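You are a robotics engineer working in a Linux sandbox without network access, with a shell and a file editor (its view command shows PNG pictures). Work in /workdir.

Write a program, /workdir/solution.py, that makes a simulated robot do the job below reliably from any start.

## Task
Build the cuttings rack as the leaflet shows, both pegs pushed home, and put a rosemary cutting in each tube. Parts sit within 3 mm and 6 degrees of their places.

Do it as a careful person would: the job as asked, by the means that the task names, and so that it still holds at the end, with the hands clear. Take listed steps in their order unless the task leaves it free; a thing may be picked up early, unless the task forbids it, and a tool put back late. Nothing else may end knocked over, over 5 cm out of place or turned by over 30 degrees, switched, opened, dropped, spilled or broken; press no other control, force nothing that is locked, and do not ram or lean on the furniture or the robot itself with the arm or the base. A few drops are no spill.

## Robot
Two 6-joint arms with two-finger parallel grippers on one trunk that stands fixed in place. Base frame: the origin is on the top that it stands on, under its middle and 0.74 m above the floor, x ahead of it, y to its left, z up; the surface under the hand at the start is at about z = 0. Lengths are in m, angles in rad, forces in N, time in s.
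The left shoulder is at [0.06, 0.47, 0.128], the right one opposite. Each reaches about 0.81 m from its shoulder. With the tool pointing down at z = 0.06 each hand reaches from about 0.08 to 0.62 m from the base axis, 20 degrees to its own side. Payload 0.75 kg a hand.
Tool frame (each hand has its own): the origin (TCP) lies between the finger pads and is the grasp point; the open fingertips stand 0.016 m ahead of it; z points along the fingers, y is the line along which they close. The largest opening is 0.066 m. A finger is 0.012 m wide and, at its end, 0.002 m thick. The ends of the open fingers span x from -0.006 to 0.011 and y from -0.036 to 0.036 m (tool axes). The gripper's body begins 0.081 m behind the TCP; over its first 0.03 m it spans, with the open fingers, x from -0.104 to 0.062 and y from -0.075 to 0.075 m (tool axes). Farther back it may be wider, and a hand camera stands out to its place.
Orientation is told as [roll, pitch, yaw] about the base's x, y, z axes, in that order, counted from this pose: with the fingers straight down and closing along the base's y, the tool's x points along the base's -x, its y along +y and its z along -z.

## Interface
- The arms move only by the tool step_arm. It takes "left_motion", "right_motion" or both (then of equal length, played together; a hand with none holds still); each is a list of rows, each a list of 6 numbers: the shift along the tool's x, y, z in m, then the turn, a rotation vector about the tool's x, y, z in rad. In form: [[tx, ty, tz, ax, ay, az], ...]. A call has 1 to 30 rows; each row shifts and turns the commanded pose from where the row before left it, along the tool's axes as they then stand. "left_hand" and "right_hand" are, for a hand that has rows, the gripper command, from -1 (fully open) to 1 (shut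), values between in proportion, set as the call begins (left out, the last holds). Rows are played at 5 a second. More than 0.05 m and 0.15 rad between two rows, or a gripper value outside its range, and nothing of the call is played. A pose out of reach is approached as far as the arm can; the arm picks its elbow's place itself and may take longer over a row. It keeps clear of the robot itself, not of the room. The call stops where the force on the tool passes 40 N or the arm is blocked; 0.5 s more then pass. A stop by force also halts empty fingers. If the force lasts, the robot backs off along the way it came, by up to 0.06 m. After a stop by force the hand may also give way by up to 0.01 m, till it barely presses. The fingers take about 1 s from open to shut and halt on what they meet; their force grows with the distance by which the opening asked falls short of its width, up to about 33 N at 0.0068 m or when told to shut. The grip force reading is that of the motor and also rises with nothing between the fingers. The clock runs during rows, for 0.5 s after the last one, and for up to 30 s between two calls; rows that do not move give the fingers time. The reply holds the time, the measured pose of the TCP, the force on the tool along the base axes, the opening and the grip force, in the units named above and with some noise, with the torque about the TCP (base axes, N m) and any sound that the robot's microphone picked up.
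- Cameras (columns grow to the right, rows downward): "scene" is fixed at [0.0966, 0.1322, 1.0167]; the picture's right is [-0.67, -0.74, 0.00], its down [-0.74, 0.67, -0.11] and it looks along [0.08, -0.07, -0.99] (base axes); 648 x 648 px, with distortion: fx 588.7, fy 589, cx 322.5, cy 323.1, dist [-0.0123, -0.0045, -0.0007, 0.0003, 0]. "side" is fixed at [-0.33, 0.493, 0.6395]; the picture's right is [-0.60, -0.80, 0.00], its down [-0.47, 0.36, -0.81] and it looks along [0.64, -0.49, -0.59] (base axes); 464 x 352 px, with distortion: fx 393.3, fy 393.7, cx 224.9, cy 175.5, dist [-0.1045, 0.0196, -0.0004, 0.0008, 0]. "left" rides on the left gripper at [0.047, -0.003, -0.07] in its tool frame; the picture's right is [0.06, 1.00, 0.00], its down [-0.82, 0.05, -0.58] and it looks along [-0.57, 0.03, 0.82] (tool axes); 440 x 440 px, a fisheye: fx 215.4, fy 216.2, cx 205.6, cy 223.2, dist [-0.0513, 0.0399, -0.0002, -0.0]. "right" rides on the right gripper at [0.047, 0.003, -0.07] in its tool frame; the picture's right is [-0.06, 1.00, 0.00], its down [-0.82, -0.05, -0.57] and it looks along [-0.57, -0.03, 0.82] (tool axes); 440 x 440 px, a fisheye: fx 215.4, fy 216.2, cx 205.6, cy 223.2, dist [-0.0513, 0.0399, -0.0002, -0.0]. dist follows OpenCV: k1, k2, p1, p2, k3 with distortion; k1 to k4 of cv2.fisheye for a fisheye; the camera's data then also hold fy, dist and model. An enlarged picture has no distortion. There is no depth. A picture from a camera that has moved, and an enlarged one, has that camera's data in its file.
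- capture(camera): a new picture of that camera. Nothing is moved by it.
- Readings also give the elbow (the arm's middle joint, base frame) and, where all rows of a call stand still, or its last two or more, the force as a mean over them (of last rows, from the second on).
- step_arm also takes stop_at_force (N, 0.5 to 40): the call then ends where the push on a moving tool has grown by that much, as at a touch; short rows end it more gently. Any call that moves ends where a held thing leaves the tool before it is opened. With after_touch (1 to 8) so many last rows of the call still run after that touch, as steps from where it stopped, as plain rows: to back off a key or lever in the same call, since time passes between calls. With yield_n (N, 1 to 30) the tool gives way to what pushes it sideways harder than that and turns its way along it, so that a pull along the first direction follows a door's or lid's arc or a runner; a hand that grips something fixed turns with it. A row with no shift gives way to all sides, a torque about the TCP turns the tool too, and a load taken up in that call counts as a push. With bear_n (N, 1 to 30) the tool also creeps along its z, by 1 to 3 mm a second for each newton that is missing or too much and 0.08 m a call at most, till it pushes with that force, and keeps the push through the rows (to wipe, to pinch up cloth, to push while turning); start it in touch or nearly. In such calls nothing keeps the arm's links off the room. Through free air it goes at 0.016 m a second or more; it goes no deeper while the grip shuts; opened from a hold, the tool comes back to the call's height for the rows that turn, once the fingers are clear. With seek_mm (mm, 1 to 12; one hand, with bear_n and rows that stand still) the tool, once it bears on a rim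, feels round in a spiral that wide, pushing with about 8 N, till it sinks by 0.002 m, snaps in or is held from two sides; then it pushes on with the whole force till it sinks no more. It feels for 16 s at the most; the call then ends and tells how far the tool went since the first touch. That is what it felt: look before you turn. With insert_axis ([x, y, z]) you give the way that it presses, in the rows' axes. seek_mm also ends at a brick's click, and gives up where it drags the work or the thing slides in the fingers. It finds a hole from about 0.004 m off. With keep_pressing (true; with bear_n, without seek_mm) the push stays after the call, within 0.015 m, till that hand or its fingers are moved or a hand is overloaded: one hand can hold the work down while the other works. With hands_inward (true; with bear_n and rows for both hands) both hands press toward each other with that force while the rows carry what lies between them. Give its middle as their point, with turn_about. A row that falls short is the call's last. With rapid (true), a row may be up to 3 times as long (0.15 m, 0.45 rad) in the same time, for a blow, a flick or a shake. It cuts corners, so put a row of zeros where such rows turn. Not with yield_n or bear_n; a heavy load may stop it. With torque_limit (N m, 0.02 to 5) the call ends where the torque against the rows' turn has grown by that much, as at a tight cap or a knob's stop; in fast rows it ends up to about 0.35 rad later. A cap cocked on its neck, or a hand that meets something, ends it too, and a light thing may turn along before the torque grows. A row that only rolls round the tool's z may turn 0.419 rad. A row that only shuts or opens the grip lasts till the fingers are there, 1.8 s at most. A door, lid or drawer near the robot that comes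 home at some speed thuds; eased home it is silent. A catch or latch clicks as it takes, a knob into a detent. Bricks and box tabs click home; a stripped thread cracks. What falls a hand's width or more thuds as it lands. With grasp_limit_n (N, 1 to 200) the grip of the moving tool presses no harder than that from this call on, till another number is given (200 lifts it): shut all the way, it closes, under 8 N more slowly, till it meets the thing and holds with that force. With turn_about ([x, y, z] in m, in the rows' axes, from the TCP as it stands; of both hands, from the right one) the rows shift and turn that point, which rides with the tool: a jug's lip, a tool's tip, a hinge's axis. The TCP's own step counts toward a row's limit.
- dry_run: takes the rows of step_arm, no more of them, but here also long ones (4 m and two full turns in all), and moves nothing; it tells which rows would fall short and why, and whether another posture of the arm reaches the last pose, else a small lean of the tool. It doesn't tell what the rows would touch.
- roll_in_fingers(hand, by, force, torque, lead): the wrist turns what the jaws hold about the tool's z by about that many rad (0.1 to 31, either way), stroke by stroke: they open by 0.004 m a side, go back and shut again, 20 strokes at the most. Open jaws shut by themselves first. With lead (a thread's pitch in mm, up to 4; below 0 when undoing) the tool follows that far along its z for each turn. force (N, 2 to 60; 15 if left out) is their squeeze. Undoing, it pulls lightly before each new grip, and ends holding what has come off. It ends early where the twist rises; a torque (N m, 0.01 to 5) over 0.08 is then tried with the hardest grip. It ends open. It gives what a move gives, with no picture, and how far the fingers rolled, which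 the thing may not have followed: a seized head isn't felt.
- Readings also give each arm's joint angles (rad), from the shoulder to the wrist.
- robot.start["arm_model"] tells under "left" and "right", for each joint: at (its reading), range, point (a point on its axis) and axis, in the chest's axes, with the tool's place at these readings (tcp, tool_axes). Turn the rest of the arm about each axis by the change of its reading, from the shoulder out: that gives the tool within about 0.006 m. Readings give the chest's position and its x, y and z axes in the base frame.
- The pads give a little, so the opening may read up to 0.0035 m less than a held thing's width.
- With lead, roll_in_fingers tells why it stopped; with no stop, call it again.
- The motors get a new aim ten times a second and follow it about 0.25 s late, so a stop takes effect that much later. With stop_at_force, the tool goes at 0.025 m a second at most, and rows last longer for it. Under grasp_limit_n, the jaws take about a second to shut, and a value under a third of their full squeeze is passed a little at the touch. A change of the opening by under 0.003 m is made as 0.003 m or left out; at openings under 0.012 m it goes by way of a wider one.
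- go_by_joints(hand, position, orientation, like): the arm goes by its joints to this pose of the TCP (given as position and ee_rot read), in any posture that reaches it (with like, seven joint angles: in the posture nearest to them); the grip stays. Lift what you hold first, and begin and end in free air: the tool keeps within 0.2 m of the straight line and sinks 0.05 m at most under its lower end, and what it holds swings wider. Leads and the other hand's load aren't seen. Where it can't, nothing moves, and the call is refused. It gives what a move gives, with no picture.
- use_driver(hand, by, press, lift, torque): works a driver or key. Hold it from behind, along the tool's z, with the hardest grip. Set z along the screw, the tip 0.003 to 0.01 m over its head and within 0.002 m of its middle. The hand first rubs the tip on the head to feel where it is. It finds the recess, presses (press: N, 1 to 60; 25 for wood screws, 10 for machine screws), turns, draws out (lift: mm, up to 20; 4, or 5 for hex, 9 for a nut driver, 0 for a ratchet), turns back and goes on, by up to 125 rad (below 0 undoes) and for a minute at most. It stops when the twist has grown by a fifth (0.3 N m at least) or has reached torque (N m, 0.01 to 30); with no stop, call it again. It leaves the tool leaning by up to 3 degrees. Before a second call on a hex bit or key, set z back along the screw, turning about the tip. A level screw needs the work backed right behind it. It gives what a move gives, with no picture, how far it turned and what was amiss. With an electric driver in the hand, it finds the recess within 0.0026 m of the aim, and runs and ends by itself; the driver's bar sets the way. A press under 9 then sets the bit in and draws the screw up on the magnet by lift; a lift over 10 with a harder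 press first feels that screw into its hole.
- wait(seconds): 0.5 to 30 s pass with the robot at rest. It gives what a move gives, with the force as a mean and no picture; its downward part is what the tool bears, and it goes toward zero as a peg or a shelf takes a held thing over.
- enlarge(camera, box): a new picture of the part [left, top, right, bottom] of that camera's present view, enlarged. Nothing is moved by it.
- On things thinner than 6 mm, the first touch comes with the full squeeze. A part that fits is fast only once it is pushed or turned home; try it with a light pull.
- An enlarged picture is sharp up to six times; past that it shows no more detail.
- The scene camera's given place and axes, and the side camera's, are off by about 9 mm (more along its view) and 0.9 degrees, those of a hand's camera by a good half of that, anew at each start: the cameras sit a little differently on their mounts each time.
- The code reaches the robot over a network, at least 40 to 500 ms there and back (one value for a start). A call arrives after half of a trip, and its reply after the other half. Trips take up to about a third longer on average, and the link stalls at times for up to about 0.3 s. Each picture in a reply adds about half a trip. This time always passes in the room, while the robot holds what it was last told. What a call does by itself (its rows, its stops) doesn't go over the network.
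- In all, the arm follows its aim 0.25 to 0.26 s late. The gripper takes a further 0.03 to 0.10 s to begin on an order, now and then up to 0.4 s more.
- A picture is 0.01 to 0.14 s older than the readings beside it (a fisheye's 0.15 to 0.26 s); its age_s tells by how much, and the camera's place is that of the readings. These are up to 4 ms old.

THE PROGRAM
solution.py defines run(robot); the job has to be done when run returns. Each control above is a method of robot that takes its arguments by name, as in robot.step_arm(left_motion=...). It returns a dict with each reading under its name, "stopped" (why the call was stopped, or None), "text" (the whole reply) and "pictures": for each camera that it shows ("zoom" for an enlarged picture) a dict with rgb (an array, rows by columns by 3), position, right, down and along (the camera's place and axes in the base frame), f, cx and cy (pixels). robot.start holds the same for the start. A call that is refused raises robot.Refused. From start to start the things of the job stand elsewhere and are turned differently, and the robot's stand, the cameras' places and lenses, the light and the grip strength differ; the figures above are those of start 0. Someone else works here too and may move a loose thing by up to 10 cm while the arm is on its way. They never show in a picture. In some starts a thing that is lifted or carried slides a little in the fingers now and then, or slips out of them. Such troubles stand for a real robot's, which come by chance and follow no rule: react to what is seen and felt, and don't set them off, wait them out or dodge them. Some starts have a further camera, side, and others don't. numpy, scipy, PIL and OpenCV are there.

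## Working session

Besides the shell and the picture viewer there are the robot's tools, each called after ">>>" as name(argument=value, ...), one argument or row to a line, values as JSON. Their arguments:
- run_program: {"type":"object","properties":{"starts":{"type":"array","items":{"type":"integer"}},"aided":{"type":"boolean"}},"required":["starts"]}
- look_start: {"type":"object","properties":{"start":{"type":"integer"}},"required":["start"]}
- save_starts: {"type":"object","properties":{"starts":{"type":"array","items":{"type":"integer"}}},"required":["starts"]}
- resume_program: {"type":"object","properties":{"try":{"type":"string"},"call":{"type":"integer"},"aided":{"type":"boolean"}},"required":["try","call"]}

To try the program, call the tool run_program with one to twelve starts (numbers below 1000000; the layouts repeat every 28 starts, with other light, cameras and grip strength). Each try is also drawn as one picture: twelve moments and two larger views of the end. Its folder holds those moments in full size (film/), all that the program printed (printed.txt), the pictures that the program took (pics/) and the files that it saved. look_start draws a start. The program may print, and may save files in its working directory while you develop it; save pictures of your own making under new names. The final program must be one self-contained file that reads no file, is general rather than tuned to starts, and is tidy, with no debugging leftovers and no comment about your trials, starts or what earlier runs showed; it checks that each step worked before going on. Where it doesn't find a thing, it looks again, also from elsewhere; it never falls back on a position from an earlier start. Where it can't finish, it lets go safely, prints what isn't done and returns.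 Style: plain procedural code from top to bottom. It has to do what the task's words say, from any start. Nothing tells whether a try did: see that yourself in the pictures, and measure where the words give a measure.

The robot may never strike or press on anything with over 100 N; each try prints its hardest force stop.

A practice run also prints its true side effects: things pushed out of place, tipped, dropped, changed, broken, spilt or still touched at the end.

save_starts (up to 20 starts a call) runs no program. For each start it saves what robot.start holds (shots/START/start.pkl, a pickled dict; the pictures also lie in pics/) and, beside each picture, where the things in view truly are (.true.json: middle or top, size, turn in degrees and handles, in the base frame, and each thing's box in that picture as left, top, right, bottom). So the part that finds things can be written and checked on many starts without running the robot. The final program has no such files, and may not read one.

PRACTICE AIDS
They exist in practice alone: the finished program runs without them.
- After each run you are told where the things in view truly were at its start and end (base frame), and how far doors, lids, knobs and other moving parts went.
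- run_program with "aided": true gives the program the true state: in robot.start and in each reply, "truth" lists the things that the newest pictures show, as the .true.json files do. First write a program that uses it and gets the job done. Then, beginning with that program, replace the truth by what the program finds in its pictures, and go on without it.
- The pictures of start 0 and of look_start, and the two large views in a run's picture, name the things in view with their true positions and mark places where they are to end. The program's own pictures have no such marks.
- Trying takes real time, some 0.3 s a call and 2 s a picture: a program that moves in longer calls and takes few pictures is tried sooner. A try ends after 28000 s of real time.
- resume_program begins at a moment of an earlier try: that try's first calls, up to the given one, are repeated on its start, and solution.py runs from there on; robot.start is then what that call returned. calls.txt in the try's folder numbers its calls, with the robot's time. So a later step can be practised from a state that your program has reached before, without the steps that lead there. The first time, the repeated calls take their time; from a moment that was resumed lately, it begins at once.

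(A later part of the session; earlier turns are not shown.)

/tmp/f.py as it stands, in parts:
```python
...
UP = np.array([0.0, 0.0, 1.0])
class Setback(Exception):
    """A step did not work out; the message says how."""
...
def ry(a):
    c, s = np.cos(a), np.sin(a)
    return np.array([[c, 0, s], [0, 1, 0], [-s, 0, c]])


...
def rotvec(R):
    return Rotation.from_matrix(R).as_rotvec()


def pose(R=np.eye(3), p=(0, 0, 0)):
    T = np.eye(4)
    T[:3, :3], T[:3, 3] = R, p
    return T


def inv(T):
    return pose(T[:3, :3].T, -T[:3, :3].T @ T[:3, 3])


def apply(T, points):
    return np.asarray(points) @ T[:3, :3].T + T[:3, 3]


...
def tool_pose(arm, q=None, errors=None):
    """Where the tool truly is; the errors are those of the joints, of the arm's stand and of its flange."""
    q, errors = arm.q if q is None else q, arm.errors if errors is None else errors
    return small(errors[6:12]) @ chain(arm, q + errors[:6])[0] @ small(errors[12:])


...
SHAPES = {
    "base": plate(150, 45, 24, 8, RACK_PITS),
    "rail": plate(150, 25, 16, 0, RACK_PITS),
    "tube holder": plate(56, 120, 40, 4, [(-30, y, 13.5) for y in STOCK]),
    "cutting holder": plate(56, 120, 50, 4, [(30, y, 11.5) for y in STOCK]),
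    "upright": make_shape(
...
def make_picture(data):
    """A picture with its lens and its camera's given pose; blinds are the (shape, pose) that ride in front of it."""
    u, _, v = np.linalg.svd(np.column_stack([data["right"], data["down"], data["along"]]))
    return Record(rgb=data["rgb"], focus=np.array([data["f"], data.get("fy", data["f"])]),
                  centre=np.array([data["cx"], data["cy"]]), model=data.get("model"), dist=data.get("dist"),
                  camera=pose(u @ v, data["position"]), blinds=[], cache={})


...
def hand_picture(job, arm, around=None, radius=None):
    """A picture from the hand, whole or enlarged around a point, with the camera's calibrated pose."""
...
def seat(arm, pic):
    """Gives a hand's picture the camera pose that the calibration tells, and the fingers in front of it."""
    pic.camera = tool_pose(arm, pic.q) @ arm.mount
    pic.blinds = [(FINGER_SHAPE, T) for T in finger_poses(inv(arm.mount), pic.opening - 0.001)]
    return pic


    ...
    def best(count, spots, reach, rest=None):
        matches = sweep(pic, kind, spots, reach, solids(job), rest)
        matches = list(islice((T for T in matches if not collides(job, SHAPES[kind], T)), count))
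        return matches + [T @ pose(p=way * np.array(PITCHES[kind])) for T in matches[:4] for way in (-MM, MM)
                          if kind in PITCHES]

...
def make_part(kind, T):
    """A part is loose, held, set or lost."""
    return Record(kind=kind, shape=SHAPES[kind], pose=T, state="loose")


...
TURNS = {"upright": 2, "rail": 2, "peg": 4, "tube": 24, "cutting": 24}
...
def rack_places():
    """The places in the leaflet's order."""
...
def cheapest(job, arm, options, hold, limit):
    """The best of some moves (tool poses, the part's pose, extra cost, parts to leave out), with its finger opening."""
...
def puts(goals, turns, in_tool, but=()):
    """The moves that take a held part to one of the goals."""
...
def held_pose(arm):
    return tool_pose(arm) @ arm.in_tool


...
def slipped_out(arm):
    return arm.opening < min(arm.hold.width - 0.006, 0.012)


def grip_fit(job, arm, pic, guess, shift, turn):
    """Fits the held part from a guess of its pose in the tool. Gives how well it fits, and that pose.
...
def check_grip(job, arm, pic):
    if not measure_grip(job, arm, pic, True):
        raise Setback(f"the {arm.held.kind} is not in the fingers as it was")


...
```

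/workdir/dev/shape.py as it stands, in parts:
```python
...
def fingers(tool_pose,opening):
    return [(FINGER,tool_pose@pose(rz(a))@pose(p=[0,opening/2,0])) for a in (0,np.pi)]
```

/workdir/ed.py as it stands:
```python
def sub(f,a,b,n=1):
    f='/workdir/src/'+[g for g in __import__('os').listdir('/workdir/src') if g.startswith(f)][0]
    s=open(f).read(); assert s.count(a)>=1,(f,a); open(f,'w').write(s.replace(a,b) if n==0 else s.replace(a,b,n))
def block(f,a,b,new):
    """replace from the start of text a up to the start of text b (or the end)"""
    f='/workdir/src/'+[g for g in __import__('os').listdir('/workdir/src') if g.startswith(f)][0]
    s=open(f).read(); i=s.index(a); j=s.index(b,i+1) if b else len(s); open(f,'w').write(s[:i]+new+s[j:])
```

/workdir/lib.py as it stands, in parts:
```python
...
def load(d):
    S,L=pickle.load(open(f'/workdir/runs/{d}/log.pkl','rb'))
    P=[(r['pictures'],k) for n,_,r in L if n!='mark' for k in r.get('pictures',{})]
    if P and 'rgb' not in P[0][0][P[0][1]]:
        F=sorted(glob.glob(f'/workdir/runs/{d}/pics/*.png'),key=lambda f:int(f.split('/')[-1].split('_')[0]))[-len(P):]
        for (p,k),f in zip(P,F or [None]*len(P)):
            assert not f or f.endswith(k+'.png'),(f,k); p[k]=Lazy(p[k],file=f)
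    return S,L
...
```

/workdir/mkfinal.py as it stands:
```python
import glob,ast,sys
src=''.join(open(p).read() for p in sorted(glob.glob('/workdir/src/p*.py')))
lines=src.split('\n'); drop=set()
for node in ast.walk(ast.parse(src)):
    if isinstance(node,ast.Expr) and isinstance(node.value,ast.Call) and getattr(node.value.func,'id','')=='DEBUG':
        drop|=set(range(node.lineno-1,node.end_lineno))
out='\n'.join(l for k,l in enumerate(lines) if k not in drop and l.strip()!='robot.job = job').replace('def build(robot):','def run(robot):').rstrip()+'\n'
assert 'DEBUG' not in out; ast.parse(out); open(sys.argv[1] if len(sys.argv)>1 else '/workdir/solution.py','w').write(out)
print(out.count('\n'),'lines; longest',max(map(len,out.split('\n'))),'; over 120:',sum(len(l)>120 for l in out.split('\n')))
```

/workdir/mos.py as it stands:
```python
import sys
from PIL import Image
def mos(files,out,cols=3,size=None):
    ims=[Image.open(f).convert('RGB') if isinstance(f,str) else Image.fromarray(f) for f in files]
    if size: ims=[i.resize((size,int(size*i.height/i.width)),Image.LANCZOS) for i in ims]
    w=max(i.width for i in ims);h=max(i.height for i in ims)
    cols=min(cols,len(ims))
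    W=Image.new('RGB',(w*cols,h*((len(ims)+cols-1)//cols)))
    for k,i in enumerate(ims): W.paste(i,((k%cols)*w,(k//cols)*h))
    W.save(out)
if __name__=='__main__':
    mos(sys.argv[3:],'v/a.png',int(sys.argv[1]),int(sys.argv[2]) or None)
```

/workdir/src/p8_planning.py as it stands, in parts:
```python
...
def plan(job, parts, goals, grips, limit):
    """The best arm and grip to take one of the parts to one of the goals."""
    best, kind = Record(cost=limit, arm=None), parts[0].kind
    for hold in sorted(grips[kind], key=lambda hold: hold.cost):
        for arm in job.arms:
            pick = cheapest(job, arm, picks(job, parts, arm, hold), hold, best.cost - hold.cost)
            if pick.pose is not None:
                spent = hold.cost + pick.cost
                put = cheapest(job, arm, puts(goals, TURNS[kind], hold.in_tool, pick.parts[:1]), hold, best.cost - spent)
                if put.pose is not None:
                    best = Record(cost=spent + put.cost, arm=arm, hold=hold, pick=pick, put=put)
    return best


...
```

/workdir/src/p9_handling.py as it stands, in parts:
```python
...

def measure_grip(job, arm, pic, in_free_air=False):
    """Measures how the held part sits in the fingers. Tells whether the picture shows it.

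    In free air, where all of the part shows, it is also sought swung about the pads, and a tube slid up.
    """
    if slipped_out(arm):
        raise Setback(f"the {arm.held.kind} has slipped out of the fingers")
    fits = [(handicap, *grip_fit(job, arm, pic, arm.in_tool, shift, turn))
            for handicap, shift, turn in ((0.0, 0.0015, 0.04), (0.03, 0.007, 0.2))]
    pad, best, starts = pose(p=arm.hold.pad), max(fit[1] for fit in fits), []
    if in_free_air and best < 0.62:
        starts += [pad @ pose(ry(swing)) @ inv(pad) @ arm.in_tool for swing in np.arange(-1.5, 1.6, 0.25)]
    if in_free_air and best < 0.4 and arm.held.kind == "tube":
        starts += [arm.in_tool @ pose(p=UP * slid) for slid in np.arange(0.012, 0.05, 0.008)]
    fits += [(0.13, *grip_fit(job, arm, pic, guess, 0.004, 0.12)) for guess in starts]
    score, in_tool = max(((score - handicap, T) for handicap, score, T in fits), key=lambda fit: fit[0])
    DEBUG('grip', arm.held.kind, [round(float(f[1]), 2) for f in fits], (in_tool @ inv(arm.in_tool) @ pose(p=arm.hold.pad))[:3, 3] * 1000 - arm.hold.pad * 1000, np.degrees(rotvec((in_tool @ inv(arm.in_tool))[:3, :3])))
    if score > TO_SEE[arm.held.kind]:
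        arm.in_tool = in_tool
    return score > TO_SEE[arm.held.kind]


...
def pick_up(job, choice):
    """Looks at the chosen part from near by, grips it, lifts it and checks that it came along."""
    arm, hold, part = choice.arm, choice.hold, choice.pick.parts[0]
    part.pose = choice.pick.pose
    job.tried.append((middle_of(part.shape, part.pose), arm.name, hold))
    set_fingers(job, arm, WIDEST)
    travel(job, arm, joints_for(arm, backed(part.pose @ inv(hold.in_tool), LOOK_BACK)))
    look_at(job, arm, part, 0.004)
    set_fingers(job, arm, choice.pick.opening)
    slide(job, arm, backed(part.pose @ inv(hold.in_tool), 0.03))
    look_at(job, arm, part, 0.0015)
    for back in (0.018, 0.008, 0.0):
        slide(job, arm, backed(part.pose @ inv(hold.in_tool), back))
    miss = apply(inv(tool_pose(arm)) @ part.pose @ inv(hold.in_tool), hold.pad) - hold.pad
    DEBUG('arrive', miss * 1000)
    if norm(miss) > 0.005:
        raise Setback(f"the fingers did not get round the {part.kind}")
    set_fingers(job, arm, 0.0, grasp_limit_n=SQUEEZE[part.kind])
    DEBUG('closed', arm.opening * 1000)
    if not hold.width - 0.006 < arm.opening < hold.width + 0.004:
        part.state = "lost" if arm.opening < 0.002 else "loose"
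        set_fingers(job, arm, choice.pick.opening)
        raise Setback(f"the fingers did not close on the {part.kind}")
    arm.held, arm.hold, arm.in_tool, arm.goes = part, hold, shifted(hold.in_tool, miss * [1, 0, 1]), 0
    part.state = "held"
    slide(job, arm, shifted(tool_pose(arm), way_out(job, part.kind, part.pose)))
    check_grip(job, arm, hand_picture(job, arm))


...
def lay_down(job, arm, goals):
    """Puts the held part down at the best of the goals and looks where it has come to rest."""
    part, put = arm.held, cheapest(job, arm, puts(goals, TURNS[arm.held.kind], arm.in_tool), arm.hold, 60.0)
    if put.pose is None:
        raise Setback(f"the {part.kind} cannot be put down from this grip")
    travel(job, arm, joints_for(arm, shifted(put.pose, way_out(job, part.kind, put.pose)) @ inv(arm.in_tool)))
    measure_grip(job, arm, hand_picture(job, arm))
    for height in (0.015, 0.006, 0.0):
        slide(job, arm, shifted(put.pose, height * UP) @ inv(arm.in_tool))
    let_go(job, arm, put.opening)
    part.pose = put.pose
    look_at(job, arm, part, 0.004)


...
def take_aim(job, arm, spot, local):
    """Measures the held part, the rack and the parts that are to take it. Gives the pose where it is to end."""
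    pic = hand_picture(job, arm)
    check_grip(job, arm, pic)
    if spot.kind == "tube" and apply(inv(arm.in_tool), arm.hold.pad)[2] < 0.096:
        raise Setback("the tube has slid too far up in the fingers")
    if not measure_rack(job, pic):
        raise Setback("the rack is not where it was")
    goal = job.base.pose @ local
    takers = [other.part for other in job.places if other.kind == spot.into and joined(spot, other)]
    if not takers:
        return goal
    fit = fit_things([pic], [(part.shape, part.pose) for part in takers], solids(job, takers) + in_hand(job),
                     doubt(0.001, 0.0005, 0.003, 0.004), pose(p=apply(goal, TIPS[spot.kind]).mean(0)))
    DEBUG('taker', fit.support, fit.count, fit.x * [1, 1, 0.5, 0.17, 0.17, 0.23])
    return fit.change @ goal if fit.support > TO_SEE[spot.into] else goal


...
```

```bash
cd /workdir; cat > /tmp/e.py <<'EOF'
from ed import *
sub('p8','''                put = cheapest(job, arm, puts(goals, TURNS[kind], hold.in_tool, pick.parts[:1]), hold, best.cost - spent)
''','''                options = puts(goals, TURNS[kind], hold.in_tool, pick.parts[:1])
                put = cheapest(job, arm, options, hold, best.cost - spent)
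''')
EOF
PYTHONPATH=. python /tmp/e.py; ls runs | tail -5; ls runs/041*; cat lib.py; cat o6.py; grep -n "def fit_things" -A48 src/p3*.py
```

```text
041_start140
041_start141
041_start57
041_start71
041_start78
runs/041_start124:
calls.txt
debug.txt
film
film.png
job.pkl
log.pkl
pics
printed.txt
solution.py

runs/041_start126:
pics
printed.txt
solution.py

runs/041_start128:
pics
printed.txt
solution.py

runs/041_start129:
pics
printed.txt
solution.py

runs/041_start131:
pics
printed.txt
solution.py

runs/041_start135:
calls.txt
debug.txt
film
film.png
job.pkl
log.pkl
pics
printed.txt
solution.py

runs/041_start138:
calls.txt
debug.txt
film
film.png
job.pkl
log.pkl
pics
printed.txt
solution.py

runs/041_start140:
calls.txt
debug.txt
film
film.png
job.pkl
log.pkl
pics
printed.txt
solution.py

runs/041_start141:
calls.txt
debug.txt
film
film.png
job.pkl
log.pkl
pics
printed.txt
solution.py

runs/041_start57:
calls.txt
debug.txt
film
film.png
job.pkl
log.pkl
pics
printed.txt
solution.py

runs/041_start71:
calls.txt
debug.txt
film
film.png
job.pkl
log.pkl
pics
printed.txt
solution.py

runs/041_start78:
calls.txt
debug.txt
film
film.png
job.pkl
log.pkl
pics
printed.txt
solution.py
import sys,glob,pickle,time; sys.path.insert(0,'/workdir')
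for f in sorted(glob.glob('/workdir/src/p*.py')): exec(compile(open(f).read(),f,'exec'))
from mos import mos
np.set_printoptions(precision=3,suppress=True,linewidth=200)
class Lazy(dict):
    def __missing__(s,k):
        if k=='rgb': return cv2.imread(s['file'])[...,::-1].copy() if s['file'] else np.zeros((440,440,3),np.uint8)
        raise KeyError(k)
def load(d):
    S,L=pickle.load(open(f'/workdir/runs/{d}/log.pkl','rb'))
    P=[(r['pictures'],k) for n,_,r in L if n!='mark' for k in r.get('pictures',{})]
    if P and 'rgb' not in P[0][0][P[0][1]]:
        F=sorted(glob.glob(f'/workdir/runs/{d}/pics/*.png'),key=lambda f:int(f.split('/')[-1].split('_')[0]))[-len(P):]
        for (p,k),f in zip(P,F or [None]*len(P)):
            assert not f or f.endswith(k+'.png'),(f,k); p[k]=Lazy(p[k],file=f)
    return S,L
class Replay:
    def __init__(s,L): s.it=iter([e for e in L if e[0] in('enlarge','capture')])
    def enlarge(s,**k): return next(s.it)[2]
    capture=enlarge
def job_for(S,L):
    job=Record(robot=Replay(L),votes=np.zeros(np.prod(GRID_SIZE)),slack=0.0,tried=[],mast=np.eye(4),places=rack_places(),arms=[make_arm(S,'left',-1),make_arm(S,'right',1)],parts=[],height_doubt=0.01,rng=np.random.default_rng(0),last_seen=np.array([0.3,0,0]),clutter=np.ones(GRID_SIZE),lenses={k:make_picture(v) for k,v in S['pictures'].items()})
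    for a in job.arms: a.parked=True
    return job
def draw(pic,things,others=(),scale=1,im=None):
    if im is None: im=cv2.resize(np.ascontiguousarray(pic.rgb),None,fx=scale,fy=scale,interpolation=cv2.INTER_CUBIC)
    for shape,T in things:
        P,U,N=visible_edges(pic,pic.camera,shape,T,[*others,*[t for t in things if t[1] is not T]])
        if not len(P): continue
        off,st=edge_offsets(Record(pic=pic,pixels=U,normals=N),1.0)
        for u,o,s in zip(U,off,st):
            cv2.circle(im,tuple(int(round(((c+0.5)*scale-0.5)*16)) for c in u),10,(0,255,0) if abs(o)<1 and s>0.12 else (255,0,255),-1,cv2.LINE_AA,4)
    return im
def yaw(T): return np.degrees(np.arctan2(T[1,0],T[0,0]))

NAMES={'base':'slate base','rail':'oak rail','upright':'oak upright','peg':'walnut peg','tube':'clear tube','cutting':'corked cutting'}
def miss(truth,kind,T):
    c=[np.array(t['centre']) for t in truth if t['name']==NAMES.get(kind)]
    if not c: return np.zeros(3)
    d=middle_of(SHAPES[kind],T)-np.array(c); return d[norm(d).argmin()]*1000
def DEBUG(*a): pass
def hand_pics(job,L,zoom=False):
    out={'left':[],'right':[]}
    for n,k,r in L:
        if r and 'left_position' in r: note(job,r)
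        elif r and k.get('camera') in out and (n=='capture' or zoom):
            arm=job.arms[k['camera']=='right']; pic=make_picture(list(r['pictures'].values())[0]); pic.q,pic.opening=arm.q,arm.opening
            out[arm.name].append(seat(arm,pic))
    return out
def first_survey(job,pic):
    for kind in ("leaflet", *PLATES): find(job, pic, kind)
    job.parts = [part for part in job.parts if part.kind in PLATES]
    level_scene_camera(job, pic); job.base = loose(job, "base")[0]; job.base.state = "set"
    for kind in WANTED: find(job, pic, kind)
def states(d,only=None):
    """(call number, tag, state, last hand picture) for each mark"""
    S,L=load(d); n=0; last=None; out=[]; truth=None
    for name,k,r in L:
        if name=='mark':
            pic=None
            if last and (only is None or n in only):
                a=Record(**r['arms'][last[0]=='right']); pic=make_picture(last[1]); pic.q,pic.opening=last[2] if last[2] is not None else a.q,a.opening; seat(a,pic)
            out.append(Record(n=n,tag=k,state=r,pic=pic,arm=pic and a,truth=truth))
        else:
            n+=1
            if r.get('truth'): truth=r['truth']
            if k.get('camera') in('left','right'): last=(k['camera'],list(r['pictures'].values())[0],None)
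    return out
def things_of(m):
    T=[(SHAPES[k],P) for k,s,P in m.state['parts'] if s in('loose','set')]
    if m.arm.held: T.append((SHAPES[m.arm.held],tool_pose(m.arm)@m.arm.in_tool))
    return T
def job_at(d,n):
    m=[m for m in states(d,[n]) if m.n==n][-1]; J=pickle.load(open(f'/workdir/runs/{d}/job.pkl','rb'))
    job=Record(robot=None,votes=np.zeros(np.prod(GRID_SIZE)),slack=0.0,tried=[],mast=np.eye(4),arms=[Record(**{'stops':[],**a}) for a in m.state['arms']],places=rack_places(),height_doubt=0.001,lenses=J.lenses,clutter=J.clutter,rng=np.random.default_rng(0),last_seen=np.array([0.3,0,0]),
        parts=[Record(kind=k,shape=SHAPES[k],state=s,pose=T,tried=[]) for k,s,T in m.state['parts']])
    job.base=[p for p in job.parts if p.kind=='base'][0]
    for a in job.arms:
        if a.held: a.held=[p for p in job.parts if p.state=='held' and p.kind==a.held][0]
    for s in job.places:
        for p in job.parts:
            if p.state=='set' and p.kind==s.kind and norm((job.base.pose@s.pose-p.pose)[:3,3])<0.02: s.part=p
    return job,m
from lib import *
ims=[]
for d in ('041_start138','041_start135','041_start57','041_start78','041_start124','041_start71','041_start140','041_start141'):
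    S,L=load(d); print(d); ref=None
    for i,(name,k,r) in enumerate(L):
        if name=='mark' and k[0]=='press' and k[1] in('plain','zoom'):
            a=Record(**r['arms'][k[2]=='right']); a.held=make_part('tube',np.eye(4)); data=list(L[i+1][2]['pictures'].values())[0]
            pic=make_picture(data); pic.q,pic.opening=a.q,a.opening; seat(a,pic)
            job=Record(parts=[Record(kind=kk,shape=SHAPES[kk],state=s,pose=T) for kk,s,T in r['parts']],places=rack_places(),arms=[a])
            def desc(T):
                sw=np.degrees(rotvec((T@inv(a.hold.in_tool))[:3,:3])[1]); p=apply(inv(T),a.hold.pad)*1000
                return '%5.1f/%5.1f'%(p[2],sw)
            fits=[grip_fit(job,a,pic,a.in_tool,0.0015,0.04),grip_fit(job,a,pic,a.in_tool,0.007,0.2)]
            pad=pose(p=a.hold.pad)
            alts=[grip_fit(job,a,pic,pad@pose(ry(sw))@inv(pad)@a.in_tool@pose(p=UP*dz),0.004,0.1) for sw in (-0.15,0,0.15) for dz in (-0.007,0,0.007)]
            off=[f for f in alts if abs(apply(inv(f[1]),a.hold.pad)[2]-apply(inv(a.in_tool),a.hold.pad)[2])>0.003 or angle(f[1][:3,2],a.in_tool[:3,2])>0.05]
            bad=max(off,key=lambda f:f[0]) if off else None
            print('  ',k[1].ljust(5),pic.rgb.shape[0],'prior',desc(a.in_tool),' '.join('%.2f %s'%(f[0],desc(f[1])) for f in fits),'| best other', '%.2f %s'%(bad[0],desc(bad[1])) if bad else None)
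            if d[-3:] in('138','135') and len([1 for x in ims if x[0]==d])<4: ims.append((d,cv2.resize(draw(pic,[(SHAPES['tube'],tool_pose(a)@fits[0][1])],scale=1),(440,440))))
cv2.imwrite('v/a.png',np.vstack([np.hstack([x[1] for x in ims[:4]]),np.hstack([x[1] for x in ims[4:8]])])[...,::-1])
```

```bash
cd /workdir; cp -r src src_bak11; cat > /tmp/e.py <<'EOF'
from ed import *
sub('p9','''def measure_grip(job, arm, pic, in_free_air=False):
    """Measures how the held part sits in the fingers. Tells whether the picture shows it.

    In free air, where all of the part shows, it is also sought swung about the pads, and a tube slid up.
    """
    if slipped_out(arm):
        raise Setback(f"the {arm.held.kind} has slipped out of the fingers")
    fits = [(handicap, *grip_fit(job, arm, pic, arm.in_tool, shift, turn))
            for handicap, shift, turn in ((0.0, 0.0015, 0.04), (0.03, 0.007, 0.2))]
''','''def grip_picture(job, arm):
    """A picture of the held part. A tube's edges are faint, so its picture is enlarged."""
    if arm.held.kind != "tube":
        return hand_picture(job, arm)
    return hand_picture(job, arm, apply(tool_pose(arm), arm.hold.pad) - 0.015 * held_pose(arm)[:3, 2], 0.05)


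def measure_grip(job, arm, pic, in_free_air=False):
    """Measures how the held part sits in the fingers. Tells whether the picture shows it.

    In free air, where all of the part shows, it is also sought swung about the pads, and a tube slid up.
    """
    if slipped_out(arm):
        raise Setback(f"the {arm.held.kind} has slipped out of the fingers")
    fits = [(handicap, *grip_fit(job, arm, pic, arm.in_tool, shift, turn))
            for handicap, shift, turn in ((0.0, 0.0015, 0.04), (0.06 if arm.held.kind == "tube" else 0.03, 0.007, 0.2))]
''')
sub('p9','check_grip(job, arm, hand_picture(job, arm))','check_grip(job, arm, grip_picture(job, arm))',0)
sub('p9','measure_grip(job, arm, hand_picture(job, arm))','measure_grip(job, arm, grip_picture(job, arm))',0)
sub('p9','''    pic = hand_picture(job, arm)
    check_grip(job, arm, pic)
''','''    pic = hand_picture(job, arm)
    check_grip(job, arm, grip_picture(job, arm) if spot.kind == "tube" else pic)
''')
EOF
PYTHONPATH=. python /tmp/e.py
cat > o8.py <<'EOF'
from lib import *
from multiprocessing import Pool
def one(d):
    S,L=load(d); out=[d]; ref=None
    for i,(name,k,r) in enumerate(L):
        if name=='mark' and k[0]=='press' and k[1] in('zoom','plain'):
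            a=Record(**r['arms'][k[2]=='right']); a.held=make_part('tube',np.eye(4)); data=list(L[i+1][2]['pictures'].values())[0]
            pic=make_picture(data); pic.q,pic.opening=a.q,a.opening; seat(a,pic); a.opening=0.024
            job=Record(parts=[Record(kind=kk,shape=SHAPES[kk],state=s,pose=T) for kk,s,T in r['parts']],places=rack_places(),arms=[a])
            if k[1]=='plain': plain=pic; continue
            if ref is None: ref=grip_fit(job,a,pic,a.in_tool,0.0015,0.04)[1]
            pad=pose(p=a.hold.pad)
            def desc(T):
                sw=np.degrees(rotvec((T@inv(ref))[:3,:3])[1]); p=(apply(inv(T),a.hold.pad)-apply(inv(ref),a.hold.pad))*1000
                return '%5.1f/%5.1f'%(p[2],sw)
            for nm,P in (('zoom',pic),('plain',plain)):
                row=[]
                for name,G in (('same',ref),('sw4',pad@pose(ry(0.07))@inv(pad)@ref),('sw-8',pad@pose(ry(-0.14))@inv(pad)@ref),('sw25',pad@pose(ry(0.44))@inv(pad)@ref),('sl4',ref@pose(p=-UP*0.004)),('sl9',ref@pose(p=-UP*0.009)),('sl20',ref@pose(p=-UP*0.02))):
                    a.in_tool=G; ok=measure_grip(job,a,P,True)
                    row.append(name+(' ' if ok else '!')+desc(a.in_tool))
                out.append('  %-5s '%nm+' | '.join(row))
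    return '\n'.join(out)
if __name__=='__main__':
    for t in Pool(4).map(one,['041_start138','041_start135','041_start57','041_start78','041_start124','041_start71','041_start140','041_start141']): print(t)
EOF
nproc; time timeout 400 python o8.py
```

```text
2
real	6m40.012s
user	0m0.741s
sys	0m0.086s
```

```bash
cd /workdir; pkill -f o8.py; sed -i "s/^    for t in Pool.*/    for d in sys.argv[1:]: print(one(d),flush=True)/" o8.py; export OMP_NUM_THREADS=1 OPENBLAS_NUM_THREADS=1; (timeout 100 python o8.py 041_start138 041_start135 041_start57 > o8a.txt 2>&1 &  timeout 100 python o8.py 041_start78 041_start124 041_start71 > o8b.txt 2>&1; wait); cat o8a.txt o8b.txt
```

```text
041_start138
  zoom  same  -0.2/  0.2 | sw4   0.1/  0.2 | sw-8  -1.8/ -1.1 | sw25  -1.8/ -1.1 | sl4   3.2/ -0.1 | sl9   5.6/  0.8 | sl20  19.9/ -1.7
  plain same   0.1/  0.1 | sw4   0.3/  0.3 | sw-8  -1.3/ -0.8 | sw25  -1.0/ -0.7 | sl4   3.4/ -0.1 | sl9  -1.0/ -0.6 | sl20  19.5/ -1.9
  zoom  same  -1.9/ -1.0 | sw4  -1.9/ -1.0 | sw-8  -1.2/ -6.4 | sw25  -1.7/ -1.0 | sl4   2.8/  0.2 | sl9  -4.1/ -6.4 | sl20  -1.9/ -1.0
  plain same   0.0/ -3.3 | sw4   0.2/ -0.3 | sw-8  -1.0/ -6.5 | sw25   2.3/  0.2 | sl4   2.6/ -3.4 | sl9  -1.6/ -5.6 | sl20  19.9/ -2.2
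  zoom  same  -1.7/ -1.0 | sw4  -1.6/ -1.0 | sw-8  -1.7/ -1.0 | sw25  -1.8/ -1.1 | sl4  -1.8/ -1.0 | sl9  -1.8/ -1.0 | sl20  20.9/ -4.0
  plain same  -1.0/ -0.8 | sw4  -1.0/ -0.7 | sw-8  -1.6/ -0.9 | sw25  -1.6/ -0.9 | sl4  -1.5/ -0.9 | sl9  -1.5/ -0.9 | sl20  19.7/ -2.1
  zoom  same  -1.7/ -0.6 | sw4  -1.7/ -0.4 | sw-8  -1.8/ -1.0 | sw25  -2.0/ -0.6 | sl4  -2.0/ -0.7 | sl9  -2.0/ -1.0 | sl20  -6.1/ -0.4
  plain same  -0.8/ -0.7 | sw4  -0.8/ -0.6 | sw-8  -1.7/ -1.0 | sw25  -1.6/ -1.0 | sl4  -1.4/ -0.9 | sl9  -0.8/ -0.8 | sl20  20.3/ -2.8
041_start78
  zoom  same  -0.1/ -0.0 | sw4  -0.1/  0.0 | sw-8  -0.2/ -0.1 | sw25  -0.1/ -0.0 | sl4   0.4/  0.1 | sl9  -0.1/ -0.0 | sl20  20.2/  2.0
  plain same   0.2/  0.1 | sw4   0.3/  0.2 | sw-8   0.1/ -1.1 | sw25   0.2/  0.0 | sl4   0.3/  0.1 | sl9   0.4/  0.1 | sl20  -3.4/  1.0
  zoom  same  -0.2/  0.0 | sw4  -0.2/  0.0 | sw-8  -0.2/ -0.0 | sw25  -0.2/  0.0 | sl4   0.0/  0.1 | sl9  -0.2/  0.0 | sl20  -3.0/  0.4
  plain same   0.2/  0.2 | sw4   0.2/  0.3 | sw-8   0.1/  0.1 | sw25   0.2/  0.2 | sl4   1.1/  0.4 | sl9   0.3/  0.2 | sl20  -2.7/  1.1
  zoom  same  -0.1/  0.1 | sw4  -0.1/  0.1 | sw-8  -0.2/ -0.0 | sw25  -0.2/  0.1 | sl4   0.1/  0.1 | sl9  -0.1/  0.1 | sl20  -3.2/  0.5
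  plain same   0.1/  0.2 | sw4   0.1/  0.3 | sw-8  -0.0/  0.1 | sw25   0.1/  0.2 | sl4   0.1/  0.2 | sl9   0.1/  0.2 | sl20  -4.2/  0.9
  zoom  same  -0.1/ -0.1 | sw4  -0.0/ -0.1 | sw-8  -0.0/ -0.7 | sw25  -0.1/ -0.1 | sl4   0.3/ -0.1 | sl9  -0.1/ -0.1 | sl20  20.0/ -1.2
  plain same   0.2/  0.1 | sw4   0.3/  0.2 | sw-8   0.1/ -0.7 | sw25   0.2/  0.1 | sl4   0.3/  0.1 | sl9   0.3/  0.1 | sl20  20.0/ -1.0
```

```bash
cd /workdir; python mkfinal.py && python lint.py solution.py && cp solution.py final_v4.py; for s in 126 128 129 131 124 57; do echo $s $(ls runs/041_start$s/pics | wc -l) $(cat runs/041_start$s/printed.txt | tail -2); ls -l --time-style=full-iso runs/041_start$s | awk '{print $7,$9}' | tr '\n' ' '; echo; done; df -h /workdir | tail -1; free -g | head -2; diff <(cat final_v3.py) solution.py | head -220
```

```text
2023 lines; longest 120 ; over 120: 0
unused top ['run']
attrs never read {None}
126 42
  22:05:23.431908064 pics 21:53:43.320637731 printed.txt 21:53:42.704327102 solution.py 
128 42
  22:05:16.836629829 pics 21:53:20.728124139 printed.txt 21:53:20.171579389 solution.py 
129 48
  22:05:17.466198310 pics 21:53:19.545315265 printed.txt 21:53:18.988393893 solution.py 
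131 48
  22:04:37.473398078 pics 21:52:59.999941451 printed.txt 21:52:59.477945551 solution.py 
124 76 The rack is built and planted. t 199.6 1531
  00:00:00.000000000 calls.txt 22:18:54.837512100 debug.txt 22:19:34.571869840 film 00:00:00.000000000 film.png 22:18:54.863871624 job.pkl 22:18:54.839871625 log.pkl 22:18:54.811871626 pics 22:18:54.839871625 printed.txt 21:53:21.035962243 solution.py 
57 88 The rack is built and planted. t 270.8 1683
  00:00:00.000000000 calls.txt 22:21:57.012209543 debug.txt 22:22:57.107860745 film 00:00:00.000000000 film.png 22:21:57.047863442 job.pkl 22:21:57.015863443 log.pkl 22:21:56.987863445 pics 22:21:57.015863443 printed.txt 21:53:47.821723010 solution.py 
/dev/vda        252G  7.6G   74G  10% /
               total        used        free      shared  buff/cache   available
Mem:               3           0           3           0           0           3
1160,1177d1159
< def face_the_lettering(job, pics):
<     """Turns the base's frame so that its lettered side, from which the leaflet shows the pegs going in, is at -y."""
<     contrast = {-1: [], 1: []}
<     for pic in pics:
<         eye = apply(inv(job.base.pose), pic.camera[:3, 3])
<         side = int(np.sign(eye[1]))
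<         face = np.array([(x, 0.045 * side, z) for x in np.arange(-0.07, 0.07, 0.001)
<                          for z in np.arange(0.007, 0.018, 0.002)])
<         points = apply(job.base.pose, face)
<         seen = in_sight(pic, points, solids(job, [job.base]))
<         if seen.mean() > 0.6 and side * unit(eye - face.mean(0))[1] > 0.3:
<             light = sample(pic.rgb.mean(2, dtype=np.float32), project(pic, points[seen])[None]) + 10
<             contrast[side].append(np.percentile(light, 92) / np.percentile(light, 25))
<     near, far = (np.median(contrast[side] + [1.35]) for side in (-1, 1))
<     if far > near:
<         job.base.pose = job.base.pose @ pose(rz(np.pi))
< 
< 
1193a1176
> # A rail with no room at its sides is shifted with the fingers in its two middle holes.
1206c1189,1191
<     "rail": SETTING_GRIPS["rail"],
---
>     "rail": SETTING_GRIPS["rail"]
>     + [grip(27, "x", 12 + abs(lean) / 40, 4 - abs(lean) / 40, lean, 3 + abs(lean) / 20, -0.7 - lean / 17)
>        for lean in (-25, -15, 0, 15, 25)],
1338c1323
< def puts(goals, turns, in_tool):
---
> def puts(goals, turns, in_tool, but=()):
1344c1329
<                 yield [tool, shifted(tool, way_in / 2), shifted(tool, way_in), backed(tool, LOOK_BACK)], T, extra, []
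---
>                 yield [tool, shifted(tool, way_in / 2), shifted(tool, way_in), backed(tool, LOOK_BACK)], T, extra, but
1355c1340,1341
<                 put = cheapest(job, arm, puts(goals, TURNS[kind], hold.in_tool), hold, best.cost - spent)
---
>                 options = puts(goals, TURNS[kind], hold.in_tool, pick.parts[:1])
>                 put = cheapest(job, arm, options, hold, best.cost - spent)
1362,1363c1348,1349
<     """Goals for putting a part down in one of the rests, turned any way, on the two emptiest spots of the table."""
<     spots = np.array(grid((0.2, -0.2), (0.48, 0.3), 0.02, 0.02))
---
>     """Goals for putting a part down in one of the rests, turned any way, on the two emptiest spots that take it."""
>     spots, chosen, goals = np.array(grid((0.2, -0.2), (0.48, 0.3), 0.02, 0.02)), [], []
1365,1369c1351,1357
<     chosen = spots[room.argmax()], spots[(room - (norm(spots - spots[room.argmax()]) < 0.06)).argmax()]
<     poses = [pose(rz(k * np.pi / 4), spot * [1, 1, 0] + MM * UP) @ rest for spot in chosen for rest in rests
<              for k in range(8)]
<     return [(T, 0.04 * UP, 0.0) for T in poses
<             if np.min(gaps(job, np.insert(apply(T, SHAPES[kind].points), 3, 0, 1))[1:]) > 0.008]
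---
>     for _, spot in sorted(zip(room, spots), key=lambda option: -option[0]):
>         if len(chosen) < 2 and all(norm(spot - other) > 0.059 for other in chosen):
>             poses = [pose(rz(k * np.pi / 4), spot * [1, 1, 0] + MM * UP) @ rest for rest in rests for k in range(8)]
>             fitting = [(T, 0.04 * UP, 0.0) for T in poses
>                        if np.min(gaps(job, np.insert(apply(T, SHAPES[kind].points[::3]), 3, 0, 1))[1:]) > 0.008]
>             chosen, goals = chosen + [spot] * bool(fitting), goals + fitting
>     return goals
1376c1364
<     for T, way_in, _ in resting_goals(job, spot.kind, rests_of(spot.kind)):
---
>     for T, way_in, _ in resting_goals(then if spot.kind == "rail" else job, spot.kind, rests_of(spot.kind)):
1392,1394c1380,1386
< def vantage(job, point, distance):
<     """A free arm and an easy, clear posture in which it looks down on a point from a side drawn by lot, or None."""
<     side, best = job.rng.uniform(-np.pi, np.pi), (np.inf, None)
---
> def vantage(job, point, distance, side=None):
>     """A free arm and an easy, clear posture in which it looks down on a point, or None.
> 
>     It looks aslant from about the side that is given as a heading, else steeply from one drawn by lot.
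>     """
>     side, slant, leeway = (job.rng.uniform(-np.pi, np.pi), 0.45, np.pi) if side is None else (side, 0.75, 0.9)
>     best = np.inf, None
1396c1388
<         lean, aside, roll = job.rng.uniform([0.1, -np.pi, -np.pi], [0.7, np.pi, np.pi])
---
>         lean, aside, roll = job.rng.uniform([slant - 0.35, -leeway, -np.pi], [slant + 0.25, leeway, np.pi])
1400c1392
<         if q is not None and (cost := strain(q) + abs(lean - 0.45) + 0.3 * abs(aside)) < best[0]:
---
>         if q is not None and (cost := strain(q) + abs(lean - slant) + 0.3 * abs(aside)) < best[0]:
1407a1400,1402
> FAINTEST_LETTERING = 0.1
> 
> 
1416,1418c1411,1413
< def look_down(job, point, distance, radius=None):
<     """A picture of a point from above, taken by a free hand, from another side each time; with a radius, enlarged."""
<     found = vantage(job, point, distance)
---
> def look_down(job, point, distance, radius=None, side=None):
>     """A picture of a point from above, taken by a free hand, from another place each time; with a radius, enlarged."""
>     found = vantage(job, point, distance, side)
1480a1476,1482
> def grip_picture(job, arm):
>     """A picture of the held part. A tube's edges are faint, so its picture is enlarged."""
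>     if arm.held.kind != "tube":
>         return hand_picture(job, arm)
>     return hand_picture(job, arm, apply(tool_pose(arm), arm.hold.pad) - 0.015 * held_pose(arm)[:3, 2], 0.05)
> 
> 
1489c1491
<             for handicap, shift, turn in ((0.0, 0.0015, 0.04), (0.03, 0.007, 0.2))]
---
>             for handicap, shift, turn in ((0.0, 0.0015, 0.04), (0.06 if arm.held.kind == "tube" else 0.03, 0.007, 0.2))]
1525a1528,1551
> def lettering(job, side):
>     """How strongly a long side of the base is patterned along its length, or None if no near picture shows it."""
>     strip = [(x, 0.045 * side, z) for z in np.linspace(0.008, 0.016, 9) for x in np.linspace(-0.07, 0.07, 281)]
>     for _ in range(3):
>         middle, facing = apply(job.base.pose, np.mean(strip, 0)), heading(job.base.pose) + side * np.pi / 2
>         pic = look_down(job, middle, 0.2, 0.1, facing)
>         if pic and measure_rack(job, pic):
>             points = apply(job.base.pose, strip)
>             seen = in_sight(pic, points, solids(job, [job.base]))
>             light = np.log(sample(pic.rgb.mean(2, dtype=np.float32), project(pic, points).reshape(9, -1, 2)) + 10)
>             if seen.mean() > 0.5:
>                 return np.abs(cv2.blur(light, (3, 3)) - cv2.blur(light, (21, 3))).ravel()[seen].mean()
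>     return None
> 
> 
> def face_the_lettering(job):
>     """Turns the base's frame so that its lettered side, from which the leaflet shows the pegs going in, is at -y."""
>     near, far = (lettering(job, side) or FAINTEST_LETTERING for side in (-1, 1))
>     if near == far:
>         raise Setback("the base's lettering is not to be seen")
>     if far > near:
>         job.base.pose = job.base.pose @ pose(rz(np.pi))
> 
> 
1602c1628
<     check_grip(job, arm, hand_picture(job, arm))
---
>     check_grip(job, arm, grip_picture(job, arm))
1621c1647
<     measure_grip(job, arm, hand_picture(job, arm))
---
>     measure_grip(job, arm, grip_picture(job, arm))
1643c1669
<     check_grip(job, arm, pic)
---
>     check_grip(job, arm, grip_picture(job, arm) if spot.kind == "tube" else pic)
1715c1741
<         measure_grip(job, arm, hand_picture(job, arm))
---
>         measure_grip(job, arm, grip_picture(job, arm))
1736c1762
<         measure_grip(job, arm, hand_picture(job, arm))
---
>         measure_grip(job, arm, grip_picture(job, arm))
1830c1856
<     face_the_lettering(job, pics)
---
>     face_the_lettering(job)
```

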